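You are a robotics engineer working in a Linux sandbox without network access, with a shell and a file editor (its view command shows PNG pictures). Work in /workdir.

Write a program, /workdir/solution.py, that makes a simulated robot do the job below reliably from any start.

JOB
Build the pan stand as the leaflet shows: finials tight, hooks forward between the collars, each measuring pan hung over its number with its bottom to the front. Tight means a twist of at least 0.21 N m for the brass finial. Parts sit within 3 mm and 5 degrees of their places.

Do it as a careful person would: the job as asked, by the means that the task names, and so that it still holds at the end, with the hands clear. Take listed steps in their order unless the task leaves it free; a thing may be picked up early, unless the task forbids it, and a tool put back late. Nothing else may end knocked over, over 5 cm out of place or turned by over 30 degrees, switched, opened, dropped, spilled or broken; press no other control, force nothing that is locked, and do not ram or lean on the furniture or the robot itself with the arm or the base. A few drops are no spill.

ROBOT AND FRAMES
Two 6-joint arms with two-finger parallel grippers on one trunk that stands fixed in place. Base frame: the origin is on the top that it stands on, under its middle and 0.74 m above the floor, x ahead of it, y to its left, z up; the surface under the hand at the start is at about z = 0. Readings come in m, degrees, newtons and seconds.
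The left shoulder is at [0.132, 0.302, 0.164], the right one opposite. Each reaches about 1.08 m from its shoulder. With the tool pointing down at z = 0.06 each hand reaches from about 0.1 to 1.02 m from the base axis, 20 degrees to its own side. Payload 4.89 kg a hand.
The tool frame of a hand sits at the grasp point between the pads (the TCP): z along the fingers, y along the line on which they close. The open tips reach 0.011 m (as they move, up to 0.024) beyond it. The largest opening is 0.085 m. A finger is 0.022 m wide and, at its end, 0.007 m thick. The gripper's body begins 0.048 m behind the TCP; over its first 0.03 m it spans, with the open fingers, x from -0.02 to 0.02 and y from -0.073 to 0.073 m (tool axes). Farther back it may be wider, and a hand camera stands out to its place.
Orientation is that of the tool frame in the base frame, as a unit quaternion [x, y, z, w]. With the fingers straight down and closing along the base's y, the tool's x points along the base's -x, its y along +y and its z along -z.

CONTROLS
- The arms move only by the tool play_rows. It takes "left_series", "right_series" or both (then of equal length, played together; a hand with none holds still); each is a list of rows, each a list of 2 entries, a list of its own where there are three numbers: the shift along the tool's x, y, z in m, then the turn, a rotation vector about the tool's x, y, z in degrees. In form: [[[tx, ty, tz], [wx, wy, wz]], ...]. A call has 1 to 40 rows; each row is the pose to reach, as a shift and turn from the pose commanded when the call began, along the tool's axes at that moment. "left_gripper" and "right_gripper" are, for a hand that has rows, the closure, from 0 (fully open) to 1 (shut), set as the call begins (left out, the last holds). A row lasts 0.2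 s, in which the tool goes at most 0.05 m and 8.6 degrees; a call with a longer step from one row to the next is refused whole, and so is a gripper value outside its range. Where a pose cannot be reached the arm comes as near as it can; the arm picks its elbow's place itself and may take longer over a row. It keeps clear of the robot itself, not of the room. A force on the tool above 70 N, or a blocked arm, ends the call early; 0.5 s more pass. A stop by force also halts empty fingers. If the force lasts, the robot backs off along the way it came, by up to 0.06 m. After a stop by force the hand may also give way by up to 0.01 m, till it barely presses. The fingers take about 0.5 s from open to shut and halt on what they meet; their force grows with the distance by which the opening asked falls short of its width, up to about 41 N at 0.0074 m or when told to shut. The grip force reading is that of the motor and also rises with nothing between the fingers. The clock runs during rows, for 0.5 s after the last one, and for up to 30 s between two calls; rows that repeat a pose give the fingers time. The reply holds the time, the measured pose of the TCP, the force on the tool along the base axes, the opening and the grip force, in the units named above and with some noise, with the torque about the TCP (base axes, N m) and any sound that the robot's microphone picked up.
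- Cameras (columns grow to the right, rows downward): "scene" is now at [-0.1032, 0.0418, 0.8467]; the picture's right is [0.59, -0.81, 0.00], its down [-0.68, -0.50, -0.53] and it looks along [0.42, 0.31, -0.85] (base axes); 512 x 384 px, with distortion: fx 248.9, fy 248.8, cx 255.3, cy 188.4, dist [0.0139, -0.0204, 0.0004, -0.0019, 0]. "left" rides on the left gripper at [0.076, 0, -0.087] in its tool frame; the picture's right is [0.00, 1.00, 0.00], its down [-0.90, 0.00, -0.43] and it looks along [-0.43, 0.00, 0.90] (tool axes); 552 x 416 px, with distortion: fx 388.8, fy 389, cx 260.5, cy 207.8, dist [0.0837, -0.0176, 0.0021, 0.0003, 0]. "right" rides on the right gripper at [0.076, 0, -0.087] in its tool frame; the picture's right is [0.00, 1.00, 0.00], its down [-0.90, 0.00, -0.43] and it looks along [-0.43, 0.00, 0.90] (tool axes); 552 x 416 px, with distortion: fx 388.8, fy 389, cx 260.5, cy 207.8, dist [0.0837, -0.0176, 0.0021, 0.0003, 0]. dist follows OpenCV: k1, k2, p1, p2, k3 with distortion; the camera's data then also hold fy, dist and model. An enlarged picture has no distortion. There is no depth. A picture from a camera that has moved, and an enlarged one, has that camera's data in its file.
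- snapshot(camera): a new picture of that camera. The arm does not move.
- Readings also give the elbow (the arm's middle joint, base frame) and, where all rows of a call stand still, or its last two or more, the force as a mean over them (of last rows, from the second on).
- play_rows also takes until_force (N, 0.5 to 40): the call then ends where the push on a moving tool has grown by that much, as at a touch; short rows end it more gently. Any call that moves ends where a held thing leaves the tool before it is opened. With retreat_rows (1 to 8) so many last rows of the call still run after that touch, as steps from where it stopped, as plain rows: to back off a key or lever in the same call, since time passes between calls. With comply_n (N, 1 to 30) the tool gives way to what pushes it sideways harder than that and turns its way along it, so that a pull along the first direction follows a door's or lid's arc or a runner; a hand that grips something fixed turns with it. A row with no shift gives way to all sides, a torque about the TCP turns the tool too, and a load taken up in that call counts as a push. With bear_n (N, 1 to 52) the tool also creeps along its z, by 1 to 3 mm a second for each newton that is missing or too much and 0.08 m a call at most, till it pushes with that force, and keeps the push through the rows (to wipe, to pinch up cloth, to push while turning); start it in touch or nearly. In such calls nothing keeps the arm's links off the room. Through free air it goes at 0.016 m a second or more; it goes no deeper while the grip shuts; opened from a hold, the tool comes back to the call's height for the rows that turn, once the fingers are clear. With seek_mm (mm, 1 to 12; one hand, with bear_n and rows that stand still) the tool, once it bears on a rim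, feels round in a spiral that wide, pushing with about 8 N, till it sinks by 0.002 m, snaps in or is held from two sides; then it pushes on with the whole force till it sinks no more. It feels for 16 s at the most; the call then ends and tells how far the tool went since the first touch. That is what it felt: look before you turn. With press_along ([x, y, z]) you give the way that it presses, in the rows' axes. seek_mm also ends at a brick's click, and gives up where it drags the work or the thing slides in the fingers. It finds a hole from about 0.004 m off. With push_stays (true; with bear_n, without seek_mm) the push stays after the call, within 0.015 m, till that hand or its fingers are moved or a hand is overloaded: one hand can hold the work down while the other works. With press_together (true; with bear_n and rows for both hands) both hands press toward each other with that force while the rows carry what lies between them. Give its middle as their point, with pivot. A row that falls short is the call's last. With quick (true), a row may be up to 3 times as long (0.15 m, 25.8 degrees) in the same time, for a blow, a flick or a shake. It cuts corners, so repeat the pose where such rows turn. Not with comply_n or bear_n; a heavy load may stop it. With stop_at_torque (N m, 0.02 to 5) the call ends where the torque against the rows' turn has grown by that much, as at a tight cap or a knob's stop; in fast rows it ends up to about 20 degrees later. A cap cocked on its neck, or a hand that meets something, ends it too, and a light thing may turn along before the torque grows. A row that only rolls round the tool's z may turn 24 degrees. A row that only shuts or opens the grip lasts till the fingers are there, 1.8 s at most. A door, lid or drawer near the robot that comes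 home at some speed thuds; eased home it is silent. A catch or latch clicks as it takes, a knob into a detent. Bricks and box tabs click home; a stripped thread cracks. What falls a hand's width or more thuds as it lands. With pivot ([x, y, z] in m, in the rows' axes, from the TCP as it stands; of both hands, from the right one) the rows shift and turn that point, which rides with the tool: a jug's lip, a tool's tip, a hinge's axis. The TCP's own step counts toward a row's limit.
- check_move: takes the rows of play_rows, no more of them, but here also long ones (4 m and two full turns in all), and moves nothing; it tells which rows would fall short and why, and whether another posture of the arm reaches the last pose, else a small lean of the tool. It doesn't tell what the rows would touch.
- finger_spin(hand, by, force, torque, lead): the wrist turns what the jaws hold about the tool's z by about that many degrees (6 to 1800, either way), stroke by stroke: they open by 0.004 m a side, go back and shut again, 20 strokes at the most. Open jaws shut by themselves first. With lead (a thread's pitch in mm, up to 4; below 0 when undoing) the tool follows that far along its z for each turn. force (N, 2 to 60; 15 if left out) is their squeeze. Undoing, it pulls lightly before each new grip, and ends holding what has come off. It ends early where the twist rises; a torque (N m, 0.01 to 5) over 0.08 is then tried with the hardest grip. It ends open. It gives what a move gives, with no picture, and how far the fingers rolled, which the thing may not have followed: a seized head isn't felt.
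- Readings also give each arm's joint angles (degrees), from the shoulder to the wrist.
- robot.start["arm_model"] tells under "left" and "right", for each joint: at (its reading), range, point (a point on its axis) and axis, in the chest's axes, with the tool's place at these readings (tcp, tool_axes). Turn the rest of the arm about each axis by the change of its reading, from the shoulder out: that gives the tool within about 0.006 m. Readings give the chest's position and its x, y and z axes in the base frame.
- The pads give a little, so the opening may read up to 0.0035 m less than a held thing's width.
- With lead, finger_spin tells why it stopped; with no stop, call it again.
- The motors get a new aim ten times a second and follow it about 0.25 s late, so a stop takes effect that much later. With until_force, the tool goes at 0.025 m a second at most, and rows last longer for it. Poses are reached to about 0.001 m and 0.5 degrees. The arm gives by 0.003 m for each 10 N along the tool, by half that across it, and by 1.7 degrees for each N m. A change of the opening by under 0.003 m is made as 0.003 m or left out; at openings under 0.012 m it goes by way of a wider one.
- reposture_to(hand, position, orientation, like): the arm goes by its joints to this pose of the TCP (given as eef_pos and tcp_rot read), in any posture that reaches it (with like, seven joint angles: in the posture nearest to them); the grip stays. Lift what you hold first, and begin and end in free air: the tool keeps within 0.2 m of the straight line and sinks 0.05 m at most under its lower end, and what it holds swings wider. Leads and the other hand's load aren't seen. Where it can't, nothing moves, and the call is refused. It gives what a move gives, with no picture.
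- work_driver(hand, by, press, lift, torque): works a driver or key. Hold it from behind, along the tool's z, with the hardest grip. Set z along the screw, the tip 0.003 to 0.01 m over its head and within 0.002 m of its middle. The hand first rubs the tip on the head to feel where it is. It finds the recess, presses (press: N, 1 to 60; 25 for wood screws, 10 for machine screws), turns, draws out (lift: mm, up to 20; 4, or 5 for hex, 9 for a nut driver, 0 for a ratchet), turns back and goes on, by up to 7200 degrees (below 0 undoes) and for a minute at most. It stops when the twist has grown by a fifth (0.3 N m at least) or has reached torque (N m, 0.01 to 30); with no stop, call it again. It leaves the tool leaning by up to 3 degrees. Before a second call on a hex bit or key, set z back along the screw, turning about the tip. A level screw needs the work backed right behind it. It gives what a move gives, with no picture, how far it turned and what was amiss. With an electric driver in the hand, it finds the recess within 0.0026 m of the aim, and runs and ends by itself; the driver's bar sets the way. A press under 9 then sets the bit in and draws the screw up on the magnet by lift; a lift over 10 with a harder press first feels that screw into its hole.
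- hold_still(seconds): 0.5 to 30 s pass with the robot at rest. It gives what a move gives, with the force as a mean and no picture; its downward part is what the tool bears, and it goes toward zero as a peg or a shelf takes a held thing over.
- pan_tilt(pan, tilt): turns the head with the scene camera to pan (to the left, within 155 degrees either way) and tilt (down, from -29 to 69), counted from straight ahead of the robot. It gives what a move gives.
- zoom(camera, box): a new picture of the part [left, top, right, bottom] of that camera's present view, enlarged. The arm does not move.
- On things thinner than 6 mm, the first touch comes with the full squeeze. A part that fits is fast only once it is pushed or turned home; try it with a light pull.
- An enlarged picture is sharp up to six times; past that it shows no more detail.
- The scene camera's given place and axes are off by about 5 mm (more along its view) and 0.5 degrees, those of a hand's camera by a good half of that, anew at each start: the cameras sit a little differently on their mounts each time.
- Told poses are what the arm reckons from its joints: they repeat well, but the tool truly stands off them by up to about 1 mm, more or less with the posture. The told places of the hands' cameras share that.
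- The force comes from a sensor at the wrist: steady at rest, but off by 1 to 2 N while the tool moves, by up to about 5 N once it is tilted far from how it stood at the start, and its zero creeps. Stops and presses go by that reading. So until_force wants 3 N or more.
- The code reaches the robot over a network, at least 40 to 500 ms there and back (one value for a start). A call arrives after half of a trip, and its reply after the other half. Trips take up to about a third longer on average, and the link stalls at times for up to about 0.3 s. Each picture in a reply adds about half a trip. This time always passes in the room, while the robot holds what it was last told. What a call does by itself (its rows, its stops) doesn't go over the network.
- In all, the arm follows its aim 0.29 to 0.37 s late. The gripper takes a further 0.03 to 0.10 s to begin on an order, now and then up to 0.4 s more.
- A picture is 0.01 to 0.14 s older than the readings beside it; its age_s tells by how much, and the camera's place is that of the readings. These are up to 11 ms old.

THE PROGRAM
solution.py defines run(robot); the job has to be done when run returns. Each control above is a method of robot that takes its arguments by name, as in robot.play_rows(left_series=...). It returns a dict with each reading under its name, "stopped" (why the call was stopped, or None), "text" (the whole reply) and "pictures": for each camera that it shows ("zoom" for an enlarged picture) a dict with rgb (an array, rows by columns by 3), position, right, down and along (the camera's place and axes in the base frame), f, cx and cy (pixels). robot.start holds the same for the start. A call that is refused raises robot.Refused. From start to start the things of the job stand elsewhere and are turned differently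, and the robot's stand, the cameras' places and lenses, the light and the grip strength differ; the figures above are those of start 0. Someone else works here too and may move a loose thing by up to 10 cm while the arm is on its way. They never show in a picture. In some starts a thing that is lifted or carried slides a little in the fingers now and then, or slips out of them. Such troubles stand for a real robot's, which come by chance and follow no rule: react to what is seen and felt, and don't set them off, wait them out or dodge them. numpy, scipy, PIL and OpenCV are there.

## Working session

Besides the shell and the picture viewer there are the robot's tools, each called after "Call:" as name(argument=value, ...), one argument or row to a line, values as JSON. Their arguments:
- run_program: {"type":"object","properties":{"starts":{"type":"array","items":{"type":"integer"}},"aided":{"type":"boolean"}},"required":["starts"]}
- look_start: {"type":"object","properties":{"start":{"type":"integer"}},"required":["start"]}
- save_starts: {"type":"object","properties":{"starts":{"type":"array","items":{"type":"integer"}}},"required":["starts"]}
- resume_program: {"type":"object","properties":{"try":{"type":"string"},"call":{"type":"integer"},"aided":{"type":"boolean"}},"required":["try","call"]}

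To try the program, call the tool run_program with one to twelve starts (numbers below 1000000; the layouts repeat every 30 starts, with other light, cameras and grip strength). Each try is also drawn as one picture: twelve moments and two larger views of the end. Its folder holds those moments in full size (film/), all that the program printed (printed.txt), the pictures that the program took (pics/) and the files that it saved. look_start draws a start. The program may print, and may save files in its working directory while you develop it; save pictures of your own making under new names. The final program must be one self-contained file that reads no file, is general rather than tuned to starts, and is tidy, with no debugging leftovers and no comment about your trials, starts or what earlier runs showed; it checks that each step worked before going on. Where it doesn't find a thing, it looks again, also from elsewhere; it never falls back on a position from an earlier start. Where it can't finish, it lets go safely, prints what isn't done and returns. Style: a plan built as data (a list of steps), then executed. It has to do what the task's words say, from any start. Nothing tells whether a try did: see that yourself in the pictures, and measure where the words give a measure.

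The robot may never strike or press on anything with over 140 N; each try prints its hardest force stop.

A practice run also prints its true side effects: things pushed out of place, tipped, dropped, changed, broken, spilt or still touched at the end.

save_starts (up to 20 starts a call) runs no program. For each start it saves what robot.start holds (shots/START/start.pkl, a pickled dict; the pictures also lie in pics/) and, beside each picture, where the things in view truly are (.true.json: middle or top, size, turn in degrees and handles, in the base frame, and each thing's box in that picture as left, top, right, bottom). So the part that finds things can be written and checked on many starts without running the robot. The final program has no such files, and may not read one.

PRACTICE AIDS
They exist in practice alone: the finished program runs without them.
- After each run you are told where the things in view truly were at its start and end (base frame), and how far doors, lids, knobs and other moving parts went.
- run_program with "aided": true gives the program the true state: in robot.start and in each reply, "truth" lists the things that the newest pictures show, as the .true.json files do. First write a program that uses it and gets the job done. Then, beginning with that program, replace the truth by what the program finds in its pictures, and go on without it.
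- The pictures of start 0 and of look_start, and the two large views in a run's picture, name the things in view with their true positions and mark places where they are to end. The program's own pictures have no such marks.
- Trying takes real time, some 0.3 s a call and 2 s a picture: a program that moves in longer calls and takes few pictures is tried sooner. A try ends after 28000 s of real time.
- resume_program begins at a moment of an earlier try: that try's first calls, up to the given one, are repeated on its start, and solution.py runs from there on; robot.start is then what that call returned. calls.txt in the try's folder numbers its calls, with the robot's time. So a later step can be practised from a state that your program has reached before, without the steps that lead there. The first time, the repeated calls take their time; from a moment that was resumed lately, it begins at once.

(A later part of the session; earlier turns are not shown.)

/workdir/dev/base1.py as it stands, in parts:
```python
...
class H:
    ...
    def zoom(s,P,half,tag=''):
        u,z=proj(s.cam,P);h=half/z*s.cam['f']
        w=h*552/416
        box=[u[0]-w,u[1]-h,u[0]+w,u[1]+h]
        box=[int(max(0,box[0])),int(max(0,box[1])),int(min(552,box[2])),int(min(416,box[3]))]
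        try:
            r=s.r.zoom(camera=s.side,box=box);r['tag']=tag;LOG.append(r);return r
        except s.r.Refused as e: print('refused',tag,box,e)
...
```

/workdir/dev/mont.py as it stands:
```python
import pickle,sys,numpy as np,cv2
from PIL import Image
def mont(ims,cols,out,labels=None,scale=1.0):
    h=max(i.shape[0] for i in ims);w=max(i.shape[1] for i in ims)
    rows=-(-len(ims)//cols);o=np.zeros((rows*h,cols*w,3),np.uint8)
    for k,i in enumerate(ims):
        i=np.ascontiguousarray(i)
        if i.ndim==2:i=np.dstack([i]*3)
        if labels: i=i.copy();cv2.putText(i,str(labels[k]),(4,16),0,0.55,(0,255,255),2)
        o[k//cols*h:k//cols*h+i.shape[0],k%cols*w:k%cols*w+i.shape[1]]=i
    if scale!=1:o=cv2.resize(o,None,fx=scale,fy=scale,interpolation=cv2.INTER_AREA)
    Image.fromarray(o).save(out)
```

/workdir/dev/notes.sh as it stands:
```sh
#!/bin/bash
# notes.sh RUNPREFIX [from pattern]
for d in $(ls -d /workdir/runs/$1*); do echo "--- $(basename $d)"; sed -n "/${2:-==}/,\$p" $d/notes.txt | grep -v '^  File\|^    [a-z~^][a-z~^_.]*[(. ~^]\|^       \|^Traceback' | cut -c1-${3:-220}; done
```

Call:
run_program(
  starts=[63,65,67,71,72,73,74,77,80,86,88,89],
)

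```text
start 63: the program ran to its end; ended at 1054 s after 399 calls; force stops 0; side effects: none; picture: runs/030_start63/film.png
truly, at the start (base frame, m): limestone foot middle [0.302, 0.508, 0.024], turned 88.0 degrees; square brass post middle [0.303, 0.116, 0.123], turned 87.0 degrees; square brass post middle [0.307, 0.216, 0.123], turned 87.0 degrees; collared brass rail middle [0.478, 0.487, 0.024], turned 65.0 degrees; saddle hook middle [0.416, 0.089, 0.049], turned 87.0 degrees; saddle hook middle [0.42, 0.185, 0.049], turned 87.0 degrees; saddle hook middle [0.422, 0.233, 0.049], turned 87.0 degrees; tiny measuring pan middle [0.298, 0.8, 0.024], turned -90.0 degrees; small measuring pan middle [0.456, 0.9, 0.026], turned -90.0 degrees; medium measuring pan middle [0.298, 0.9, 0.028], turned -90.0 degrees; large measuring pan middle [0.456, 0.8, 0.029], turned -90.0 degrees; brass finial middle [0.497, 0.108, 0.027], turned 87.0 degrees; brass finial middle [0.482, 0.211, 0.027], turned 87.0 degrees; pan board middle [0.375, 0.85, 0.006], turned 90.0 degrees; pan stand leaflet middle [0.07, 0.846, 0.133], turned 83.0 degrees; teal t-shirt middle [0.255, 1.148, 0.022], its own corners (two of the hem, then the upper outer ends) [[0.232, 1.199, 0.003], [0.261, 1.144, 0.002], [0.193, 1.116, 0.001], [0.37, 1.192, 0.001]], the middle of its top edge [0.29, 1.103, 0.002], 22% lying open
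truly, at the end (base frame, m): limestone foot middle [0.344, 0.508, 0.024], turned 94.0 degrees; square brass post middle [0.333, 0.667, 0.132], turned 92.0 degrees; square brass post middle [0.355, 0.348, 0.132], turned 92.0 degrees; collared brass rail middle [0.344, 0.508, 0.228], turned 94.0 degrees; saddle hook middle [0.349, 0.618, 0.211], turned 94.0 degrees; saddle hook middle [0.355, 0.547, 0.211], turned 94.0 degrees; saddle hook middle [0.36, 0.475, 0.211], turned 94.0 degrees; saddle hook middle [0.365, 0.402, 0.211], turned 94.0 degrees; tiny measuring pan middle [0.373, 0.402, 0.143], turned -86.0 degrees; small measuring pan middle [0.367, 0.475, 0.139], turned -86.0 degrees; medium measuring pan middle [0.362, 0.547, 0.136], turned -86.0 degrees; large measuring pan middle [0.357, 0.618, 0.132], turned -86.0 degrees; brass finial middle [0.355, 0.348, 0.25], turned 58.0 degrees; brass finial middle [0.333, 0.667, 0.25], turned 59.0 degrees; rail board middle [0.463, 0.519, 0.009], turned 93.0 degrees; pan board middle [0.375, 0.85, 0.006], turned 90.0 degrees
80 ml pan |    pan False [0. 0. 0.] mm [0. 0. 0.] deg
END clock 1054 real 863 calls 399 pics 141

start 65: the program ran to its end; ended at 290 s after 154 calls; force stops 0; side effects: ps rail is still touched; picture: runs/030_start65/film.png
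truly, at the start (base frame, m): limestone foot middle [0.286, 0.417, 0.024], turned 94.0 degrees; square brass post middle [0.297, 0.022, 0.123], turned 95.0 degrees; square brass post middle [0.289, 0.122, 0.123], turned 95.0 degrees; collared brass rail middle [0.418, 0.451, 0.009], turned 90.0 degrees; saddle hook middle [0.413, 0.01, 0.049], turned 95.0 degrees; saddle hook middle [0.409, 0.058, 0.049], turned 95.0 degrees; saddle hook middle [0.405, 0.106, 0.049], turned 95.0 degrees; saddle hook middle [0.401, 0.154, 0.049], turned 95.0 degrees; large measuring pan middle [0.456, 0.7, 0.029], turned -90.0 degrees; brass finial middle [0.492, 0.039, 0.027], turned 95.0 degrees; brass finial middle [0.483, 0.138, 0.027], turned 95.0 degrees; rail board middle [0.47, 0.42, 0.009], turned 90.0 degrees; hook board middle [0.393, 0.081, 0.037], turned 95.0 degrees; pan board middle [0.375, 0.75, 0.006], turned 90.0 degrees
truly, at the end (base frame, m): limestone foot middle [0.35, 0.417, 0.024], turned 94.0 degrees; square brass post middle [0.362, 0.257, 0.132], turned 94.0 degrees; collared brass rail middle [0.382, 0.257, 0.277], turned 180.0 degrees; saddle hook middle [0.413, 0.01, 0.049], turned 95.0 degrees; saddle hook middle [0.409, 0.058, 0.049], turned 95.0 degrees; saddle hook middle [0.405, 0.106, 0.049], turned 95.0 degrees; saddle hook middle [0.401, 0.154, 0.049], turned 95.0 degrees; brass finial middle [0.492, 0.039, 0.027], turned 95.0 degrees; brass finial middle [0.483, 0.138, 0.027], turned 95.0 degrees; hook board middle [0.393, 0.081, 0.037], turned 95.0 degrees; rail board middle [0.47, 0.42, 0.009], turned 90.0 degrees
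rail | Not done: rail, finial 1, finial 2, hook 1, hook 2, hook 3, hook 4, 25 ml pan, 40 ml pan, 60 ml pan, 80 ml pan
END clock 290 real 256 calls 154 pics 58

start 67: the program ran to its end; ended at 998 s after 374 calls; force stops 0; side effects: none; picture: runs/030_start67/film.png
truly, at the start (base frame, m): limestone foot middle [0.215, 0.462, 0.024], turned 92.0 degrees; square brass post middle [0.263, 0.066, 0.123], turned 88.0 degrees; square brass post middle [0.267, 0.166, 0.123], turned 88.0 degrees; collared brass rail middle [0.425, 0.469, 0.025], turned 84.0 degrees; saddle hook middle [0.377, 0.04, 0.049], turned 88.0 degrees; saddle hook middle [0.378, 0.088, 0.049], turned 88.0 degrees; saddle hook middle [0.38, 0.136, 0.049], turned 88.0 degrees; saddle hook middle [0.382, 0.184, 0.049], turned 88.0 degrees; tiny measuring pan middle [0.255, 0.742, 0.024], turned -87.0 degrees; small measuring pan middle [0.407, 0.851, 0.026], turned -87.0 degrees; medium measuring pan middle [0.25, 0.842, 0.028], turned -87.0 degrees; large measuring pan middle [0.413, 0.751, 0.029], turned -87.0 degrees; brass finial middle [0.458, 0.059, 0.027], turned 88.0 degrees; brass finial middle [0.462, 0.159, 0.027], turned 88.0 degrees; pan board middle [0.329, 0.797, 0.006], turned 93.0 degrees; hook board middle [0.365, 0.112, 0.037], turned 88.0 degrees
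truly, at the end (base frame, m): limestone foot middle [0.301, 0.447, 0.024], turned 89.0 degrees; square brass post middle [0.303, 0.607, 0.132], turned 88.0 degrees; square brass post middle [0.299, 0.287, 0.132], turned 88.0 degrees; collared brass rail middle [0.301, 0.447, 0.228], turned 89.0 degrees; saddle hook middle [0.315, 0.556, 0.211], turned 89.0 degrees; saddle hook middle [0.315, 0.484, 0.211], turned 89.0 degrees; saddle hook middle [0.314, 0.411, 0.211], turned 89.0 degrees; saddle hook middle [0.313, 0.34, 0.211], turned 89.0 degrees; tiny measuring pan middle [0.322, 0.338, 0.143], turned -90.0 degrees; small measuring pan middle [0.323, 0.411, 0.139], turned -91.0 degrees; medium measuring pan middle [0.322, 0.483, 0.136], turned -91.0 degrees; large measuring pan middle [0.323, 0.556, 0.133], turned -91.0 degrees; brass finial middle [0.3, 0.287, 0.25], turned 61.0 degrees; brass finial middle [0.303, 0.608, 0.25], turned 66.0 degrees; rail board middle [0.425, 0.469, 0.009], turned 84.0 degrees; pan board middle [0.329, 0.797, 0.006], turned 93.0 degrees
80 ml pan |    pan True [-2.  -0.7 -8. ] mm [ 1.27 -1.5  -0.07] deg
END clock 998 real 847 calls 374 pics 133

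start 71: the program ran to its end; ended at 150 s after 52 calls; force stops 0; side effects: none; picture: runs/030_start71/film.png
truly, at the start (base frame, m): limestone foot middle [0.259, 0.57, 0.024], turned 91.0 degrees; square brass post middle [0.228, 0.18, 0.123], turned 85.0 degrees; square brass post middle [0.237, 0.28, 0.123], turned 85.0 degrees; collared brass rail middle [0.454, 0.574, 0.02], turned 66.0 degrees; saddle hook middle [0.341, 0.149, 0.049], turned 85.0 degrees; saddle hook middle [0.345, 0.196, 0.049], turned 85.0 degrees; saddle hook middle [0.349, 0.244, 0.049], turned 85.0 degrees; saddle hook middle [0.353, 0.292, 0.049], turned 85.0 degrees; brass finial middle [0.423, 0.164, 0.027], turned 85.0 degrees; brass finial middle [0.431, 0.263, 0.027], turned 85.0 degrees; rail board middle [0.42, 0.57, 0.009], turned 90.0 degrees; hook board middle [0.332, 0.222, 0.037], turned 85.0 degrees
truly, at the end (base frame, m): limestone foot middle [0.259, 0.57, 0.024], turned 91.0 degrees; square brass post middle [0.228, 0.18, 0.123], turned 85.0 degrees; square brass post middle [0.237, 0.28, 0.123], turned 85.0 degrees; collared brass rail middle [0.454, 0.574, 0.02], turned 66.0 degrees; saddle hook middle [0.341, 0.149, 0.049], turned 85.0 degrees; tiny measuring pan middle [0.25, 0.863, 0.024], turned -93.0 degrees; small measuring pan middle [0.413, 0.954, 0.026], turned -93.0 degrees; medium measuring pan middle [0.255, 0.962, 0.028], turned -93.0 degrees; large measuring pan middle [0.408, 0.854, 0.029], turned -93.0 degrees; brass finial middle [0.423, 0.164, 0.027], turned 85.0 degrees; brass finial middle [0.431, 0.263, 0.027], turned 85.0 degrees; rail board middle [0.42, 0.57, 0.009], turned 90.0 degrees; pan board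 middle [0.329, 0.908, 0.006], turned 87.0 degrees
finding the parts | Not done: finding the parts, calibrating the camera, choosing a site, clearing the site, foot, post 1, foot, post 2, rail, finial 1, finial 2, hook 1, hook 2, hook 3, hook 4, 25 ml pan, 40 ml pan, 60 
END clock 149 real 195 calls 52 pics 24

start 72: the program ran to its end; ended at 1015 s after 380 calls; force stops 0; side effects: none; picture: runs/030_start72/film.png
truly, at the start (base frame, m): limestone foot middle [0.288, 0.514, 0.024], turned 91.0 degrees; square brass post middle [0.293, 0.133, 0.123], turned 88.0 degrees; square brass post middle [0.297, 0.233, 0.123], turned 88.0 degrees; collared brass rail middle [0.456, 0.572, 0.025], turned 71.0 degrees; saddle hook middle [0.407, 0.106, 0.049], turned 88.0 degrees; saddle hook middle [0.411, 0.202, 0.049], turned 88.0 degrees; saddle hook middle [0.413, 0.25, 0.049], turned 88.0 degrees; small measuring pan middle [0.455, 0.894, 0.026], turned -89.0 degrees; large measuring pan middle [0.456, 0.794, 0.029], turned -89.0 degrees; brass finial middle [0.488, 0.125, 0.027], turned 88.0 degrees; brass finial middle [0.492, 0.225, 0.027], turned 88.0 degrees; rail board middle [0.471, 0.517, 0.009], turned 85.0 degrees; hook board middle [0.395, 0.179, 0.037], turned 88.0 degrees
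truly, at the end (base frame, m): limestone foot middle [0.367, 0.514, 0.024], turned 90.0 degrees; square brass post middle [0.367, 0.674, 0.132], turned 89.0 degrees; square brass post middle [0.368, 0.354, 0.132], turned 89.0 degrees; collared brass rail middle [0.368, 0.514, 0.228], turned 90.0 degrees; saddle hook middle [0.382, 0.551, 0.212], turned 90.0 degrees; saddle hook middle [0.382, 0.479, 0.212], turned 90.0 degrees; saddle hook middle [0.381, 0.407, 0.211], turned 90.0 degrees; tiny measuring pan middle [0.39, 0.406, 0.143], turned -89.0 degrees; small measuring pan middle [0.408, 0.996, 0.018], turned -4.0 degrees; medium measuring pan middle [0.297, 0.892, 0.028], turned -89.0 degrees; large measuring pan middle [0.456, 0.794, 0.029], turned -89.0 degrees; brass finial middle [0.368, 0.355, 0.25], turned 64.0 degrees; brass finial middle [0.368, 0.674, 0.25], turned 69.0 degrees; rail board middle [0.476, 0.516, 0.009], turned 90.0 degrees; hook board middle [0.395, 0.179, 0.037], turned 88.0 degrees; pan board middle [0.374, 0.843, 0.006], turned 91.0 degrees
40 ml pan | Not done: 40 ml pan, 60 ml pan, 80 ml pan
END clock 1014 real 832 calls 380 pics 130

start 73: the program ran to its end; ended at 1086 s after 430 calls; force stops 0; side effects: none; picture: runs/030_start73/film.png
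truly, at the start (base frame, m): limestone foot middle [0.24, 0.562, 0.024], turned 89.0 degrees; square brass post middle [0.257, 0.173, 0.123], turned 92.0 degrees; square brass post middle [0.253, 0.273, 0.123], turned 92.0 degrees; collared brass rail middle [0.428, 0.577, 0.025], turned -104.0 degrees; saddle hook middle [0.372, 0.155, 0.049], turned 92.0 degrees; saddle hook middle [0.371, 0.203, 0.049], turned 92.0 degrees; saddle hook middle [0.369, 0.251, 0.049], turned 92.0 degrees; saddle hook middle [0.367, 0.299, 0.049], turned 92.0 degrees; tiny measuring pan middle [0.248, 0.85, 0.024], turned -90.0 degrees; small measuring pan middle [0.406, 0.95, 0.026], turned -90.0 degrees; medium measuring pan middle [0.248, 0.95, 0.028], turned -90.0 degrees; large measuring pan middle [0.406, 0.85, 0.029], turned -90.0 degrees; brass finial middle [0.452, 0.181, 0.027], turned 92.0 degrees; brass finial middle [0.437, 0.275, 0.027], turned 26.0 degrees; pan board middle [0.325, 0.9, 0.006], turned 90.0 degrees; hook board middle [0.355, 0.227, 0.037], turned 92.0 degrees
truly, at the end (base frame, m): limestone foot middle [0.296, 0.544, 0.024], turned 96.0 degrees; square brass post middle [0.279, 0.703, 0.132], turned 95.0 degrees; square brass post middle [0.313, 0.385, 0.132], turned 95.0 degrees; collared brass rail middle [0.296, 0.543, 0.228], turned -84.0 degrees; saddle hook middle [0.306, 0.582, 0.212], turned 96.0 degrees; saddle hook middle [0.321, 0.437, 0.211], turned 96.0 degrees; tiny measuring pan middle [0.329, 0.438, 0.143], turned -84.0 degrees; small measuring pan middle [0.322, 0.51, 0.139], turned -84.0 degrees; medium measuring pan middle [0.248, 0.95, 0.028], turned -90.0 degrees; large measuring pan middle [0.406, 0.85, 0.029], turned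 -90.0 degrees; brass finial middle [0.313, 0.385, 0.25], turned 63.0 degrees; brass finial middle [0.279, 0.703, 0.25], turned -1.0 degrees; pan board middle [0.325, 0.9, 0.006], turned 90.0 degrees; teal t-shirt middle [0.205, 1.198, 0.022], its own corners (two of the hem, then the upper outer ends) [[0.182, 1.249, 0.003], [0.211, 1.194, 0.002], [0.143, 1.166, 0.001], [0.32, 1.242, 0.001]], the middle of its top edge [0.24, 1.153, 0.002], 22% lying open; pan stand leaflet middle [0.001, 0.862, 0.133], turned 103.0 degrees; rail board middle [0.451, 0.566, 0.009], turned 80.0 degrees
60 ml pan | Not done: 60 ml pan, 80 ml pan
END clock 1086 real 887 calls 430 pics 160

start 74: the program ran to its end; ended at 339 s after 168 calls; force stops 0; side effects: ps rail is still touched; picture: runs/030_start74/film.png
truly, at the start (base frame, m): limestone foot middle [0.273, 0.463, 0.024], turned 85.0 degrees; square brass post middle [0.297, 0.071, 0.123], turned 93.0 degrees; square brass post middle [0.291, 0.171, 0.123], turned 93.0 degrees; collared brass rail middle [0.47, 0.433, 0.025], turned 60.0 degrees; saddle hook middle [0.412, 0.055, 0.049], turned 93.0 degrees; saddle hook middle [0.409, 0.103, 0.049], turned 93.0 degrees; saddle hook middle [0.407, 0.151, 0.049], turned 93.0 degrees; saddle hook middle [0.404, 0.199, 0.049], turned 93.0 degrees; tiny measuring pan middle [0.305, 0.752, 0.024], turned -86.0 degrees; small measuring pan middle [0.454, 0.864, 0.026], turned -86.0 degrees; medium measuring pan middle [0.297, 0.852, 0.028], turned -86.0 degrees; large measuring pan middle [0.462, 0.764, 0.029], turned -86.0 degrees; brass finial middle [0.491, 0.081, 0.027], turned 93.0 degrees; brass finial middle [0.486, 0.181, 0.027], turned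 93.0 degrees; hook board middle [0.394, 0.126, 0.037], turned 93.0 degrees; pan board middle [0.377, 0.808, 0.006], turned 94.0 degrees
truly, at the end (base frame, m): limestone foot middle [0.36, 0.463, 0.024], turned 88.0 degrees; square brass post middle [0.365, 0.623, 0.132], turned 88.0 degrees; square brass post middle [0.356, 0.303, 0.132], turned 88.0 degrees; collared brass rail middle [0.379, 0.303, 0.275], turned 0.0 degrees; saddle hook middle [0.412, 0.055, 0.049], turned 93.0 degrees; saddle hook middle [0.409, 0.103, 0.049], turned 93.0 degrees; saddle hook middle [0.407, 0.151, 0.049], turned 93.0 degrees; saddle hook middle [0.404, 0.199, 0.049], turned 93.0 degrees; small measuring pan middle [0.454, 0.864, 0.026], turned -86.0 degrees; large measuring pan middle [0.462, 0.764, 0.029], turned -86.0 degrees; brass finial middle [0.491, 0.081, 0.027], turned 93.0 degrees; brass finial middle [0.486, 0.181, 0.027], turned 93.0 degrees; hook board middle [0.394, 0.126, 0.037], turned 93.0 degrees; rail board middle [0.469, 0.473, 0.009], turned 89.0 degrees
rail | Not done: rail, finial 1, finial 2, hook 1, hook 2, hook 3, hook 4, 25 ml pan, 40 ml pan, 60 ml pan, 80 ml pan
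END clock 338 real 274 calls 168 pics 60

start 77: the program ran to its end; ended at 288 s after 130 calls; force stops 0; side effects: ps rail is still touched; picture: runs/030_start77/film.png
truly, at the start (base frame, m): limestone foot middle [0.287, 0.462, 0.024], turned 94.0 degrees; square brass post middle [0.294, 0.076, 0.123], turned 93.0 degrees; square brass post middle [0.288, 0.176, 0.123], turned 93.0 degrees; collared brass rail middle [0.532, 0.468, 0.009], turned 88.0 degrees; saddle hook middle [0.409, 0.061, 0.049], turned 93.0 degrees; saddle hook middle [0.407, 0.108, 0.049], turned 93.0 degrees; saddle hook middle [0.404, 0.156, 0.049], turned 93.0 degrees; saddle hook middle [0.401, 0.204, 0.049], turned 93.0 degrees; small measuring pan middle [0.455, 0.865, 0.026], turned -89.0 degrees; medium measuring pan middle [0.297, 0.861, 0.028], turned -89.0 degrees; large measuring pan middle [0.457, 0.765, 0.029], turned -89.0 degrees; brass finial middle [0.477, 0.072, 0.027], turned -11.0 degrees; brass finial middle [0.483, 0.187, 0.027], turned 93.0 degrees; rail board middle [0.47, 0.463, 0.009], turned 90.0 degrees; hook board middle [0.391, 0.132, 0.037], turned 93.0 degrees; pan board middle [0.375, 0.813, 0.006], turned 91.0 degrees
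truly, at the end (base frame, m): limestone foot middle [0.342, 0.462, 0.024], turned 94.0 degrees; square brass post middle [0.33, 0.622, 0.132], turned 94.0 degrees; square brass post middle [0.355, 0.303, 0.132], turned 94.0 degrees; collared brass rail middle [0.376, 0.303, 0.275], turned 0.0 degrees; saddle hook middle [0.409, 0.061, 0.049], turned 93.0 degrees; saddle hook middle [0.407, 0.108, 0.049], turned 93.0 degrees; saddle hook middle [0.404, 0.156, 0.049], turned 93.0 degrees; saddle hook middle [0.401, 0.204, 0.049], turned 93.0 degrees; small measuring pan middle [0.455, 0.865, 0.026], turned -89.0 degrees; large measuring pan middle [0.457, 0.765, 0.029], turned -89.0 degrees; brass finial middle [0.477, 0.072, 0.027], turned -11.0 degrees; brass finial middle [0.483, 0.187, 0.027], turned 93.0 degrees; hook board middle [0.391, 0.132, 0.037], turned 93.0 degrees; rail board middle [0.47, 0.463, 0.009], turned 90.0 degrees
rail | Not done: rail, finial 1, finial 2, hook 1, hook 2, hook 3, hook 4, 25 ml pan, 40 ml pan, 60 ml pan, 80 ml pan
END clock 287 real 237 calls 130 pics 49

start 80: the program ran to its end; ended at 271 s after 119 calls; force stops 0; side effects: ps post0 is still touched; picture: runs/030_start80/film.png
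truly, at the start (base frame, m): limestone foot middle [0.3, 0.564, 0.024], turned 84.0 degrees; square brass post middle [0.308, 0.162, 0.123], turned 93.0 degrees; square brass post middle [0.304, 0.262, 0.123], turned 92.0 degrees; collared brass rail middle [0.457, 0.6, 0.024], turned -86.0 degrees; saddle hook middle [0.423, 0.146, 0.049], turned 93.0 degrees; saddle hook middle [0.419, 0.242, 0.049], turned 93.0 degrees; saddle hook middle [0.416, 0.29, 0.049], turned 93.0 degrees; tiny measuring pan middle [0.298, 0.85, 0.024], turned -90.0 degrees; small measuring pan middle [0.456, 0.95, 0.026], turned -90.0 degrees; large measuring pan middle [0.456, 0.85, 0.029], turned -90.0 degrees; brass finial middle [0.518, 0.166, 0.027], turned 167.0 degrees; brass finial middle [0.498, 0.272, 0.027], turned 93.0 degrees; rail board middle [0.475, 0.561, 0.009], turned 80.0 degrees; hook board middle [0.405, 0.217, 0.037], turned 93.0 degrees
truly, at the end (base frame, m): limestone foot middle [0.356, 0.571, 0.024], turned 84.0 degrees; square brass post middle [0.377, 0.719, 0.149], turned 84.0 degrees; square brass post middle [0.339, 0.412, 0.132], turned 84.0 degrees; collared brass rail middle [0.476, 0.56, 0.025], turned -100.0 degrees; saddle hook middle [0.423, 0.146, 0.049], turned 93.0 degrees; saddle hook middle [0.421, 0.194, 0.049], turned 93.0 degrees; saddle hook middle [0.419, 0.242, 0.049], turned 93.0 degrees; saddle hook middle [0.416, 0.29, 0.049], turned 93.0 degrees; tiny measuring pan middle [0.298, 0.85, 0.024], turned -90.0 degrees; small measuring pan middle [0.456, 0.95, 0.026], turned -90.0 degrees; medium measuring pan middle [0.298, 0.95, 0.028], turned -90.0 degrees; large measuring pan middle [0.456, 0.85, 0.029], turned -90.0 degrees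; brass finial middle [0.518, 0.165, 0.027], turned 167.0 degrees; brass finial middle [0.498, 0.272, 0.027], turned 93.0 degrees; pan board middle [0.375, 0.9, 0.006], turned 90.0 degrees; rail board middle [0.476, 0.56, 0.009], turned 80.0 degrees
post 2 | Not done: post 2, rail, finial 1, finial 2, hook 1, hook 2, hook 3, hook 4, 25 ml pan, 40 ml pan, 60 ml pan, 80 ml pan
END clock 269 real 220 calls 119 pics 46

start 86: the program ran to its end; ended at 269 s after 129 calls; force stops 0; side effects: ps rail is still touched; picture: runs/030_start86/film.png
truly, at the start (base frame, m): limestone foot middle [0.223, 0.471, 0.024], turned 88.0 degrees; square brass post middle [0.25, 0.065, 0.123], turned 83.0 degrees; square brass post middle [0.261, 0.164, 0.123], turned 83.0 degrees; collared brass rail middle [0.452, 0.481, 0.022], turned 111.0 degrees; saddle hook middle [0.361, 0.03, 0.049], turned 83.0 degrees; saddle hook middle [0.366, 0.077, 0.049], turned 83.0 degrees; saddle hook middle [0.372, 0.125, 0.049], turned 83.0 degrees; saddle hook middle [0.378, 0.173, 0.049], turned 83.0 degrees; small measuring pan middle [0.406, 0.85, 0.026], turned -90.0 degrees; large measuring pan middle [0.406, 0.75, 0.029], turned -90.0 degrees; brass finial middle [0.443, 0.042, 0.027], turned 83.0 degrees; brass finial middle [0.443, 0.16, 0.027], turned 115.0 degrees; rail board middle [0.42, 0.462, 0.009], turned 92.0 degrees; hook board middle [0.355, 0.103, 0.037], turned 83.0 degrees; pan board middle [0.325, 0.8, 0.006], turned 90.0 degrees
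truly, at the end (base frame, m): limestone foot middle [0.31, 0.471, 0.024], turned 90.0 degrees; square brass post middle [0.309, 0.631, 0.132], turned 90.0 degrees; square brass post middle [0.312, 0.311, 0.132], turned 90.0 degrees; collared brass rail middle [0.332, 0.311, 0.275], turned 180.0 degrees; saddle hook middle [0.361, 0.03, 0.049], turned 83.0 degrees; saddle hook middle [0.366, 0.077, 0.049], turned 83.0 degrees; saddle hook middle [0.372, 0.125, 0.049], turned 83.0 degrees; saddle hook middle [0.378, 0.173, 0.049], turned 83.0 degrees; tiny measuring pan middle [0.248, 0.75, 0.024], turned -90.0 degrees; small measuring pan middle [0.406, 0.85, 0.026], turned -90.0 degrees; medium measuring pan middle [0.248, 0.85, 0.028], turned -90.0 degrees; large measuring pan middle [0.406, 0.75, 0.029], turned -90.0 degrees; brass finial middle [0.443, 0.042, 0.027], turned 83.0 degrees; brass finial middle [0.443, 0.16, 0.027], turned 115.0 degrees; rail board middle [0.42, 0.462, 0.009], turned 92.0 degrees; hook board middle [0.355, 0.103, 0.037], turned 83.0 degrees
rail | Not done: rail, finial 1, finial 2, hook 1, hook 2, hook 3, hook 4, 25 ml pan, 40 ml pan, 60 ml pan, 80 ml pan
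END clock 268 real 223 calls 129 pics 48

start 88: the program ran to its end; ended at 301 s after 128 calls; force stops 0; side effects: ps rail is still touched; picture: runs/030_start88/film.png
truly, at the start (base frame, m): limestone foot middle [0.306, 0.424, 0.024], turned 74.0 degrees; square brass post middle [0.297, 0.014, 0.123], turned 95.0 degrees; square brass post middle [0.289, 0.114, 0.123], turned 95.0 degrees; collared brass rail middle [0.53, 0.471, 0.009], turned 93.0 degrees; saddle hook middle [0.413, 0.002, 0.049], turned 95.0 degrees; saddle hook middle [0.409, 0.05, 0.049], turned 95.0 degrees; saddle hook middle [0.405, 0.097, 0.049], turned 95.0 degrees; saddle hook middle [0.401, 0.145, 0.049], turned 95.0 degrees; small measuring pan middle [0.458, 0.808, 0.026], turned -91.0 degrees; large measuring pan middle [0.456, 0.708, 0.029], turned -91.0 degrees; brass finial middle [0.491, 0.03, 0.027], turned 95.0 degrees; brass finial middle [0.483, 0.13, 0.027], turned 95.0 degrees; hook board middle [0.393, 0.072, 0.037], turned 95.0 degrees; rail board middle [0.47, 0.42, 0.009], turned 90.0 degrees; pan board middle [0.376, 0.76, 0.006], turned 89.0 degrees
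truly, at the end (base frame, m): limestone foot middle [0.355, 0.4, 0.024], turned 86.0 degrees; square brass post middle [0.345, 0.241, 0.132], turned 86.0 degrees; collared brass rail middle [0.368, 0.241, 0.27], turned -180.0 degrees; saddle hook middle [0.413, 0.002, 0.049], turned 95.0 degrees; saddle hook middle [0.409, 0.05, 0.049], turned 95.0 degrees; saddle hook middle [0.405, 0.097, 0.049], turned 95.0 degrees; saddle hook middle [0.401, 0.145, 0.049], turned 95.0 degrees; brass finial middle [0.491, 0.03, 0.027], turned 95.0 degrees; brass finial middle [0.483, 0.13, 0.027], turned 95.0 degrees; hook board middle [0.393, 0.072, 0.037], turned 95.0 degrees; rail board middle [0.47, 0.42, 0.009], turned 90.0 degrees
rail | Not done: rail, finial 1, finial 2, hook 1, hook 2, hook 3, hook 4, 25 ml pan, 40 ml pan, 60 ml pan, 80 ml pan
END clock 299 real 238 calls 128 pics 48

start 89: the program ran to its end; ended at 326 s after 140 calls; force stops 0; side effects: ps rail is still touched; picture: runs/030_start89/film.png
truly, at the start (base frame, m): limestone foot middle [0.285, 0.407, 0.024], turned 91.0 degrees; square brass post middle [0.312, 0.021, 0.123], turned 92.0 degrees; square brass post middle [0.308, 0.121, 0.123], turned 92.0 degrees; collared brass rail middle [0.446, 0.42, 0.025], turned 89.0 degrees; saddle hook middle [0.427, 0.004, 0.049], turned 92.0 degrees; saddle hook middle [0.425, 0.052, 0.049], turned 92.0 degrees; saddle hook middle [0.423, 0.099, 0.049], turned 92.0 degrees; saddle hook middle [0.421, 0.147, 0.049], turned 92.0 degrees; tiny measuring pan middle [0.303, 0.716, 0.024], turned -85.0 degrees; large measuring pan middle [0.46, 0.729, 0.029], turned -85.0 degrees; brass finial middle [0.516, 0.012, 0.027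], turned -98.0 degrees; brass finial middle [0.503, 0.129, 0.027], turned 92.0 degrees; hook board middle [0.41, 0.075, 0.037], turned 92.0 degrees; rail board middle [0.446, 0.42, 0.009], turned 89.0 degrees; pan board middle [0.375, 0.772, 0.006], turned 95.0 degrees
truly, at the end (base frame, m): limestone foot middle [0.341, 0.399, 0.024], turned 89.0 degrees; square brass post middle [0.343, 0.559, 0.132], turned 89.0 degrees; square brass post middle [0.339, 0.239, 0.132], turned 89.0 degrees; collared brass rail middle [0.359, 0.24, 0.273], turned 0.0 degrees; saddle hook middle [0.427, 0.004, 0.049], turned 92.0 degrees; saddle hook middle [0.425, 0.052, 0.049], turned 92.0 degrees; saddle hook middle [0.423, 0.099, 0.049], turned 92.0 degrees; saddle hook middle [0.421, 0.147, 0.049], turned 92.0 degrees; brass finial middle [0.516, 0.012, 0.027], turned -98.0 degrees; brass finial middle [0.503, 0.129, 0.027], turned 92.0 degrees; hook board middle [0.41, 0.075, 0.037], turned 92.0 degrees; rail board middle [0.446, 0.42, 0.009], turned 89.0 degrees
rail | Not done: rail, finial 1, finial 2, hook 1, hook 2, hook 3, hook 4, 25 ml pan, 40 ml pan, 60 ml pan, 80 ml pan
END clock 325 real 264 calls 140 pics 50
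```

```bash
cd /workdir; for s in 65 74 77 86 88 89; do dev/notes.sh 030_start$s "== 10" 200 | head -16; done
```

```text
--- 030_start65
== 10 rail #112 t=222
   refit post 1 [40, 41] 0.77  [ 0.6 -0.   0. ] mm [0.23 0.13 0.04] deg
   refit post 2 [42, 43] 0.79  [-0.   0.1  0. ] mm [-0.05  0.07  0.02] deg
   studs [ 0.001  -0.1602  0.2433] [0.0002 0.16   0.2433]
   rail 0.58 [470.4 422.1  24.2] mm [-0.11 -0.01 -0.14] deg [0.054045720853070904, 0.5546893350413076]
   refit rail [50] 0.55  [-1.6 -1.   0.3] mm [ 0.72 -0.36 -0.06] deg
   refit rail [51] 0.52  [-0.9 -0.6 -0.1] mm [ 1.39  0.28 -0.  ] deg
   refit rail [50, 51] 0.56  [0.4 0.3 0. ] mm [-0.2  -0.16  0.  ] deg
   inspect 53 [0.67] [-0.2  0.2 -0.1] mm [ 0.81 -0.01  0.09] deg
    None [-4.4  1.6  1.3] [-0.37, -0.02, 0.04]
    None [-4.4  1.6  1.1] [-0.36, 0.0, 0.04]
    None [-4.9  1.9  2. ] [-0.44, -0.09, 0.04]
   #147 play_rows | stopped in row 5 (left hand): touch
   short 0.010773777876052826 [-4.4  1.4  2.3]
rail: the rail does not go onto the studs
--- 030_start74
== 10 rail #129 t=275
   refit post 1 [42, 43] 0.71  [-0.3  0.   0. ] mm [ 0.29  0.22 -0.  ] deg
   refit post 2 [44, 45] 0.72  [-0.3  0.   0. ] mm [-0.23  0.04  0.05] deg
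   studs [ 0.0005 -0.16    0.2433] [-0.0002  0.1598  0.2433]
   rail 0.48 [470.7 472.6  24.7] mm [-0.77  0.19 -0.15] deg [0.6809240722916388, 0.08714792873010184]
   refit rail [52] 0.53  [-0.3  0.2 -1.9] mm [ 0.01 -0.54  0.49] deg
   refit rail [53] 0.54  [ 0.1 -0.6  0.5] mm [-0.03  0.02  0.13] deg
   refit rail [52, 53] 0.54  [-0.   0.1 -0.1] mm [ 0.02 -0.12  0.04] deg
   inspect 55 [0.62] [ 0.1  0.9 -0.5] mm [0.07 0.01 0.9 ] deg
    None [ 0.8  0.  -1. ] [-0.25, 0.09, 0.01]
    None [ 0.8  0.  -1.2] [-0.25, 0.09, 0.01]
    None [ 0.6  0.2 -0.3] [-0.39, 0.06, 0.02]
   #161 play_rows | stopped in row 5 (left hand): touch
   short 0.008905827135315597 [ 0.6 -0.1 -2.5]
rail: the rail does not go onto the studs
--- 030_start77
== 10 rail #87 t=206
   refit post 1 [30, 31] 0.69  [-0.3 -0.1  0. ] mm [0.47 0.43 0.04] deg
   refit post 2 [32, 33] 0.78  [ 0.  -0.1  0. ] mm [0.27 0.   0.06] deg
   studs [ 0.0014 -0.1602  0.2433] [0.     0.1596 0.2433]
   rail 0.58 [531.8 468.7   9. ] mm [-1.76 -0.24  0.  ] deg [0.05045966732623249, 0.6508360885659252]
   refit rail [40] 0.11 FAILED [  7.8  -7.9 -11.7] mm [0.39 1.47 0.15] deg
   spot rail [40] [0.36 0.35 0.18] [556.2 451.8   8.7] mm [-3.91 -2.6  -0.33] deg
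   refit rail [41] 0.72  [ 1.4  0.7 -1.8] mm [2.47 2.78 1.09] deg
   refit rail [42] 0.69  [ 0.3  0.2 -0.7] mm [-0.14 -0.88  1.94] deg
   refit rail [41, 42] 0.69  [-0.1 -0.1  0.3] mm [ 0.14 -0.05 -0.44] deg
   inspect 44 [0.67] [0.1 0.8 0. ] mm [-0.03  0.01  0.25] deg
    None [ 0.6  0.  -2.3] [0.02, 0.04, 0.03]
    None [ 0.6 -0.5 -2.3] [0.07, 0.04, 0.03]
   #120 play_rows | stopped in row 4 (left hand): touch
   #121 play_rows | stopped in row 3 (left hand): touch
--- 030_start86
== 10 rail #87 t=200
   refit post 1 [30, 31] 0.74  [-0.1  0.   0. ] mm [0.55 0.25 0.02] deg
   refit post 2 [32, 33] 0.80  [-0.1  0.   0. ] mm [ 0.24 -0.07  0.04] deg
   studs [ 0.0009 -0.1601  0.2433] [-0.0003  0.1599  0.2433]
   rail 0.52 [451.6 481.7  21. ] mm [21.67  7.95  4.52] deg [0.7969997081090202, 0.14299330116098374]
   refit rail [40] 0.66  [-0.4 -0.9 -1.5] mm [-0.06  0.56 -0.59] deg
   refit rail [41] 0.60  [-0.2 -0.1  0.1] mm [ 0.04 -0.05 -0.06] deg
   refit rail [40, 41] 0.63  [0.  0.1 0.1] mm [0.02 0.37 0.31] deg
   inspect 43 [0.66] [-0.1 -0.2 -0.9] mm [-0.12 -0.06 -1.26] deg
    None [-0.6  0.3 -2.1] [-0.03, -0.08, -0.02]
    None [-0.5  0.1 -2.3] [0.0, -0.05, -0.02]
    None [-0.1  0.5 -2.1] [-0.04, -0.02, 0.0]
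   #122 play_rows | stopped in row 5 (left hand): touch
   short 0.009345523088741314 [-0.2  0.2  0. ]
rail: the rail does not go onto the studs
--- 030_start88
== 10 rail #87 t=217
   refit post 1 [30, 31] 0.83  [0.3 0.  0. ] mm [-0.13  0.2  -0.07] deg
   refit post 2 [32, 33] 0.84  [-0.1 -0.1  0. ] mm [ 0.64  0.06 -0.04] deg
   studs [ 0.0011 -0.1597  0.2433] [0.0002 0.1601 0.2433]
   rail 0.65 [530.3 471.    7.9] mm [ 3.09  0.04 -0.  ] deg [0.045380969912357044, 0.688093767465849]
   refit rail [40] 0.78  [-0.6 -0.3  0.6] mm [ 0.05 -0.6  -0.17] deg
   refit rail [41] 0.73  [-0.1  0.2  0.1] mm [1.31 0.48 0.02] deg
   refit rail [40, 41] 0.76  [ 0.2 -0.1 -0. ] mm [-1.  -0.3  0. ] deg
   #107 play_rows | stopped in row 8 (left hand): touch
   inspect 43 [0.48] [-0.8  0.9 -0.2] mm [3.33 0.   0.24] deg
    None [ 5.9  4.9 -1. ] [-0.13, -0.22, 1.07]
    None [ 5.8  4.7 -1.6] [-0.09, -0.15, 1.05]
    None [5.6 4.9 2.7] [0.52, -0.13, 1.0]
   #120 play_rows | stopped in row 4 (left hand): touch
   short 0.010580829886259413 [6.4 5.1 2.9]
--- 030_start89
== 10 rail #87 t=225
   refit post 1 [30, 31] 0.75  [-0.4  0.   0. ] mm [0.6  0.43 0.11] deg
   refit post 2 [32, 33] 0.69  [0.1 0.1 0. ] mm [ 0.37 -0.06  0.08] deg
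   studs [ 0.0013 -0.1604  0.2433] [-0.0002  0.1598  0.2433]
   rail 0.46 [447.  420.3  25.4] mm [-1.35  0.28 -0.12] deg [0.6345546188491181, 0.08500179290544921]
   refit rail [40] 0.62  [-0.5 -0.1 -1.6] mm [ 0.1  -0.38  0.85] deg
   refit rail [41] 0.63  [-0.   0.1 -0.5] mm [-0.06  0.43 -0.  ] deg
   refit rail [40, 41] 0.62  [-0.  0.  0.] mm [ 0.03 -0.17  0.06] deg
   #112 play_rows | the left forearm leant on something, up to 39 N hardest press of base, trunk or arm so far: 39 N
   #113 play_rows | the left forearm leant on something, up to 33 N hardest press of base, trunk or arm so far: 39 N
   refit rail [42] 0.60  [-0.  -0.4  0.4] mm [-0.11 -0.45 -0.81] deg
   refit rail [43] 0.61  [ 0.   0.2 -0.5] mm [-0.03  0.08  0.77] deg
   refit rail [42, 43] 0.59  [-0.  -0.1  0.2] mm [ 0.02 -0.2  -0.05] deg
   inspect 45 [0.62] [ 0.2 -0.3 -0.5] mm [-0.1   0.02  0.47] deg
    None [ 0.6 -0.4  0.2] [-0.06, 0.09, -0.01]
```

```bash
cd /workdir; for s in 63 67 72 73 77 89; do echo $s; dev/notes.sh 030_start$s "== 10" 160 | sed -n '/inspect/,/short/p' | head -8; done; grep -n "play_rows" runs/030_start74/calls.txt | sed -n '/^16[01]/,+0p' | cut -c1-300; sed -n '158,163p' runs/030_start74/calls.txt | cut -c1-400
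```

```text
63
   inspect 51 [0.69] [-0.3 -0.6 -0.2] mm [ 0.14 -0.05 -0.17] deg
    None [-0.1 -0.1 -1.9] [0.04, -0.01, 0.02]
    None [-0.3 -0.1 -1.9] [0.02, -0.05, 0.03]
    None [-0.6 -0.1 -1.9] [0.03, -0.04, 0.04]
   #141 play_rows | stopped in row 9 (left hand): touch
   short -0.0012603528714907608 [-0.7 -0.1 -1.8]
   inspect 60 [0.71] [-0.3  0.5 -0.3] mm [ 0.   -0.17 -0.31] deg
   #164 play_rows | stopped in row 4 (left hand): touch
67
   inspect 45 [0.69] [-0.  -1.   0.1] mm [ 0.01  0.02 -1.01] deg
    None [ 0.2 -0.3 -1.8] [0.03, 0.07, 0.01]
    None [ 0.2 -0.1 -1.9] [-0.01, 0.07, 0.02]
    None [ 0.2 -0.1 -1.5] [-0.03, 0.05, 0.01]
   #127 play_rows | stopped in row 9 (left hand): touch
   short -0.0018885750350901842 [ 0.4  0.5 -1.3]
   inspect 54 [0.77] [-0.1  0.  -0.3] mm [0.   0.06 0.29] deg
   #150 play_rows | stopped in row 5 (left hand): touch
72
   inspect 55 [0.68] [-0.   0.4 -0.6] mm [0.02 0.02 1.65] deg
    None [ 0.3 -0.7 -1.2] [0.18, 0.04, -0.02]
    None [ 0.3 -0.5 -1.3] [0.16, 0.05, -0.02]
    None [ 0.1 -0.8 -1. ] [0.21, 0.0, -0.01]
   short -0.00215321457423287 [-0.3 -0.7  6.6]
   inspect 64 [0.78] [1.5 0.  0.1] mm [0.   0.04 0.23] deg
   #179 play_rows | stopped in row 5 (left hand): touch
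   short 0.00047951781942859317 [0.2 0.  0.7]
73
   inspect 52 [0.68] [ 0.1  0.3 -0.9] mm [ 0.11 -0.01  1.46] deg
    None [-0.7  0.4 -2.5] [-0.06, -0.11, 0.05]
    None [-0.8  0.1 -3. ] [-0.03, -0.13, 0.06]
    None [-0.2  0.4 -2.5] [-0.02, -0.02, 0.06]
   #143 play_rows | stopped in row 9 (left hand): touch
   short -0.0027046889069338442 [ 0.   0.  -2.4]
   inspect 61 [0.71] [ 0.4  0.1 -1. ] mm [ 0.   -0.15 -0.3 ] deg
   #166 play_rows | stopped in row 5 (left hand): touch
77
   inspect 44 [0.67] [0.1 0.8 0. ] mm [-0.03  0.01  0.25] deg
    None [ 0.6  0.  -2.3] [0.02, 0.04, 0.03]
    None [ 0.6 -0.5 -2.3] [0.07, 0.04, 0.03]
   #120 play_rows | stopped in row 4 (left hand): touch
   #121 play_rows | stopped in row 3 (left hand): touch
   #122 play_rows | stopped in row 4 (left hand): touch
   short 0.018996591752675873 [ 0.5 -0.8 -2.5]
89
   inspect 45 [0.62] [ 0.2 -0.3 -0.5] mm [-0.1   0.02  0.47] deg
    None [ 0.6 -0.4  0.2] [-0.06, 0.09, -0.01]
    None [ 0.6 -0.4  0. ] [-0.08, 0.09, -0.01]
   #130 play_rows | hardest press of base, trunk or arm so far: 39 N stopped in row 4 (left hand): touch
   #132 play_rows | hardest press of base, trunk or arm so far: 39 N stopped in row 5 (left hand): touch
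   short 0.009650818246271592 [-0.1 -0.7 -0.4]
160:160 325.5 s play_rows
161:161 327.3 s play_rows
158 322.1 s play_rows
159 324.0 s play_rows
160 325.5 s play_rows
161 327.3 s play_rows
162 330.4 s play_rows
163 335.4 s play_rows
```

```bash
cd /workdir; cp solution.py /tmp/sol_keep.py; cat > solution.py <<'E'
import numpy as np
def run(robot):
    r=robot.snapshot(camera='scene');p=r['pictures']['scene']
    for t in r['truth']:
        if any(w in t['name'] for w in('rail','post','foot')): print({k:v for k,v in t.items()})
    for t in r['truth']:
        if 'post' in t['name']:
            q=np.array(t['centre'])+[0,0,0.105]-p['position'];u=p['f']*(q@p['right'])/(q@p['along'])+p['cx'];v=p['f']*(q@p['down'])/(q@p['along'])+p['cy']
            robot.zoom(camera='scene',box=[int(u-32),int(v-24),int(u+32),int(v+24)])
    robot.snapshot(camera='left')
E
```

```text
(no output)
```

Call:
resume_program(
  try="030_start74",
  call=161,
  aided=true,
)

```text
start 74: the program ran to its end; ended at 329 s after 4 calls; force stops 0; side effects: ps rail is still touched; picture: runs/031_start74/film.png
truly, at the start (base frame, m): limestone foot middle [0.273, 0.463, 0.024], turned 85.0 degrees; square brass post middle [0.297, 0.071, 0.123], turned 93.0 degrees; square brass post middle [0.291, 0.171, 0.123], turned 93.0 degrees; collared brass rail middle [0.47, 0.433, 0.025], turned 60.0 degrees; saddle hook middle [0.412, 0.055, 0.049], turned 93.0 degrees; saddle hook middle [0.409, 0.103, 0.049], turned 93.0 degrees; saddle hook middle [0.407, 0.151, 0.049], turned 93.0 degrees; saddle hook middle [0.404, 0.199, 0.049], turned 93.0 degrees; tiny measuring pan middle [0.305, 0.752, 0.024], turned -86.0 degrees; small measuring pan middle [0.454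, 0.864, 0.026], turned -86.0 degrees; medium measuring pan middle [0.297, 0.852, 0.028], turned -86.0 degrees; large measuring pan middle [0.462, 0.764, 0.029], turned -86.0 degrees; brass finial middle [0.491, 0.081, 0.027], turned 93.0 degrees; brass finial middle [0.486, 0.181, 0.027], turned 93.0 degrees; hook board middle [0.394, 0.126, 0.037], turned 93.0 degrees; pan board middle [0.377, 0.808, 0.006], turned 94.0 degrees
truly, at the end (base frame, m): limestone foot middle [0.36, 0.463, 0.024], turned 88.0 degrees; square brass post middle [0.365, 0.623, 0.132], turned 88.0 degrees; square brass post middle [0.356, 0.303, 0.132], turned 88.0 degrees; collared brass rail middle [0.361, 0.463, 0.24], turned 88.0 degrees; saddle hook middle [0.412, 0.055, 0.049], turned 93.0 degrees; saddle hook middle [0.409, 0.103, 0.049], turned 93.0 degrees; saddle hook middle [0.407, 0.151, 0.049], turned 93.0 degrees; saddle hook middle [0.404, 0.199, 0.049], turned 93.0 degrees; tiny measuring pan middle [0.305, 0.752, 0.024], turned -86.0 degrees; small measuring pan middle [0.454, 0.864, 0.026], turned -86.0 degrees; medium measuring pan middle [0.297, 0.852, 0.028], turned -86.0 degrees; large measuring pan middle [0.462, 0.764, 0.029], turned -86.0 degrees; brass finial middle [0.491, 0.081, 0.027], turned 93.0 degrees; brass finial middle [0.486, 0.181, 0.027], turned 93.0 degrees; rail board middle [0.469, 0.473, 0.009], turned 89.0 degrees; hook board middle [0.394, 0.126, 0.037], turned 93.0 degrees
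{'name': 'limestone foot', 'centre': [0.36, 0.463, 0.024], 'size': [0.37, 0.12, 0.047], 'yaw': 88.0, 'tilt': 0, 'foot_top_z': [0.0, 0.047]}
{'name': 'square brass post', 'centre': [0.365, 0.623, 0.132], 'size': [0.016, 0.016, 0.222], 'yaw': 88.0, 'tilt': 0, 'foot_top_z': [0.021, 0.243]}
{'name': 'square brass post', 'centre': [0.356, 0.303, 0.132], 'size': [0.016, 0.016, 0.222], 'yaw': 88.0, 'tilt': 0, 'foot_top_z': [0.021, 0.243]}
{'name': 'collared brass rail', 'centre': [0.361, 0.462, 0.24], 'size': [0.344, 0.018, 0.018], 'yaw': 88.0, 'tilt': 4, 'foot_top_z': [0.219, 0.26]}
{'name': 'rail board', 'centre': [0.469, 0.473, 0.009], 'size': [0.376, 0.066, 0.018], 'yaw': 89.0, 'tilt': 0, 'foot_top_z': [0.0, 0.018]}
```

```bash
cd /workdir; cp /tmp/sol_keep.py solution.py; ls runs/031_start74/pics | grep png; python3 - <<'E'
import sys;sys.path.insert(0,'dev')
from mont import mont
import glob,cv2
fs=sorted(glob.glob('runs/031_start74/pics/*zoom*.png'))
mont([cv2.imread(f)[...,::-1] for f in fs],2,'pics/a.png')
E
```

```text
195_scene.png
196_zoom.png
197_zoom.png
198_left.png
```

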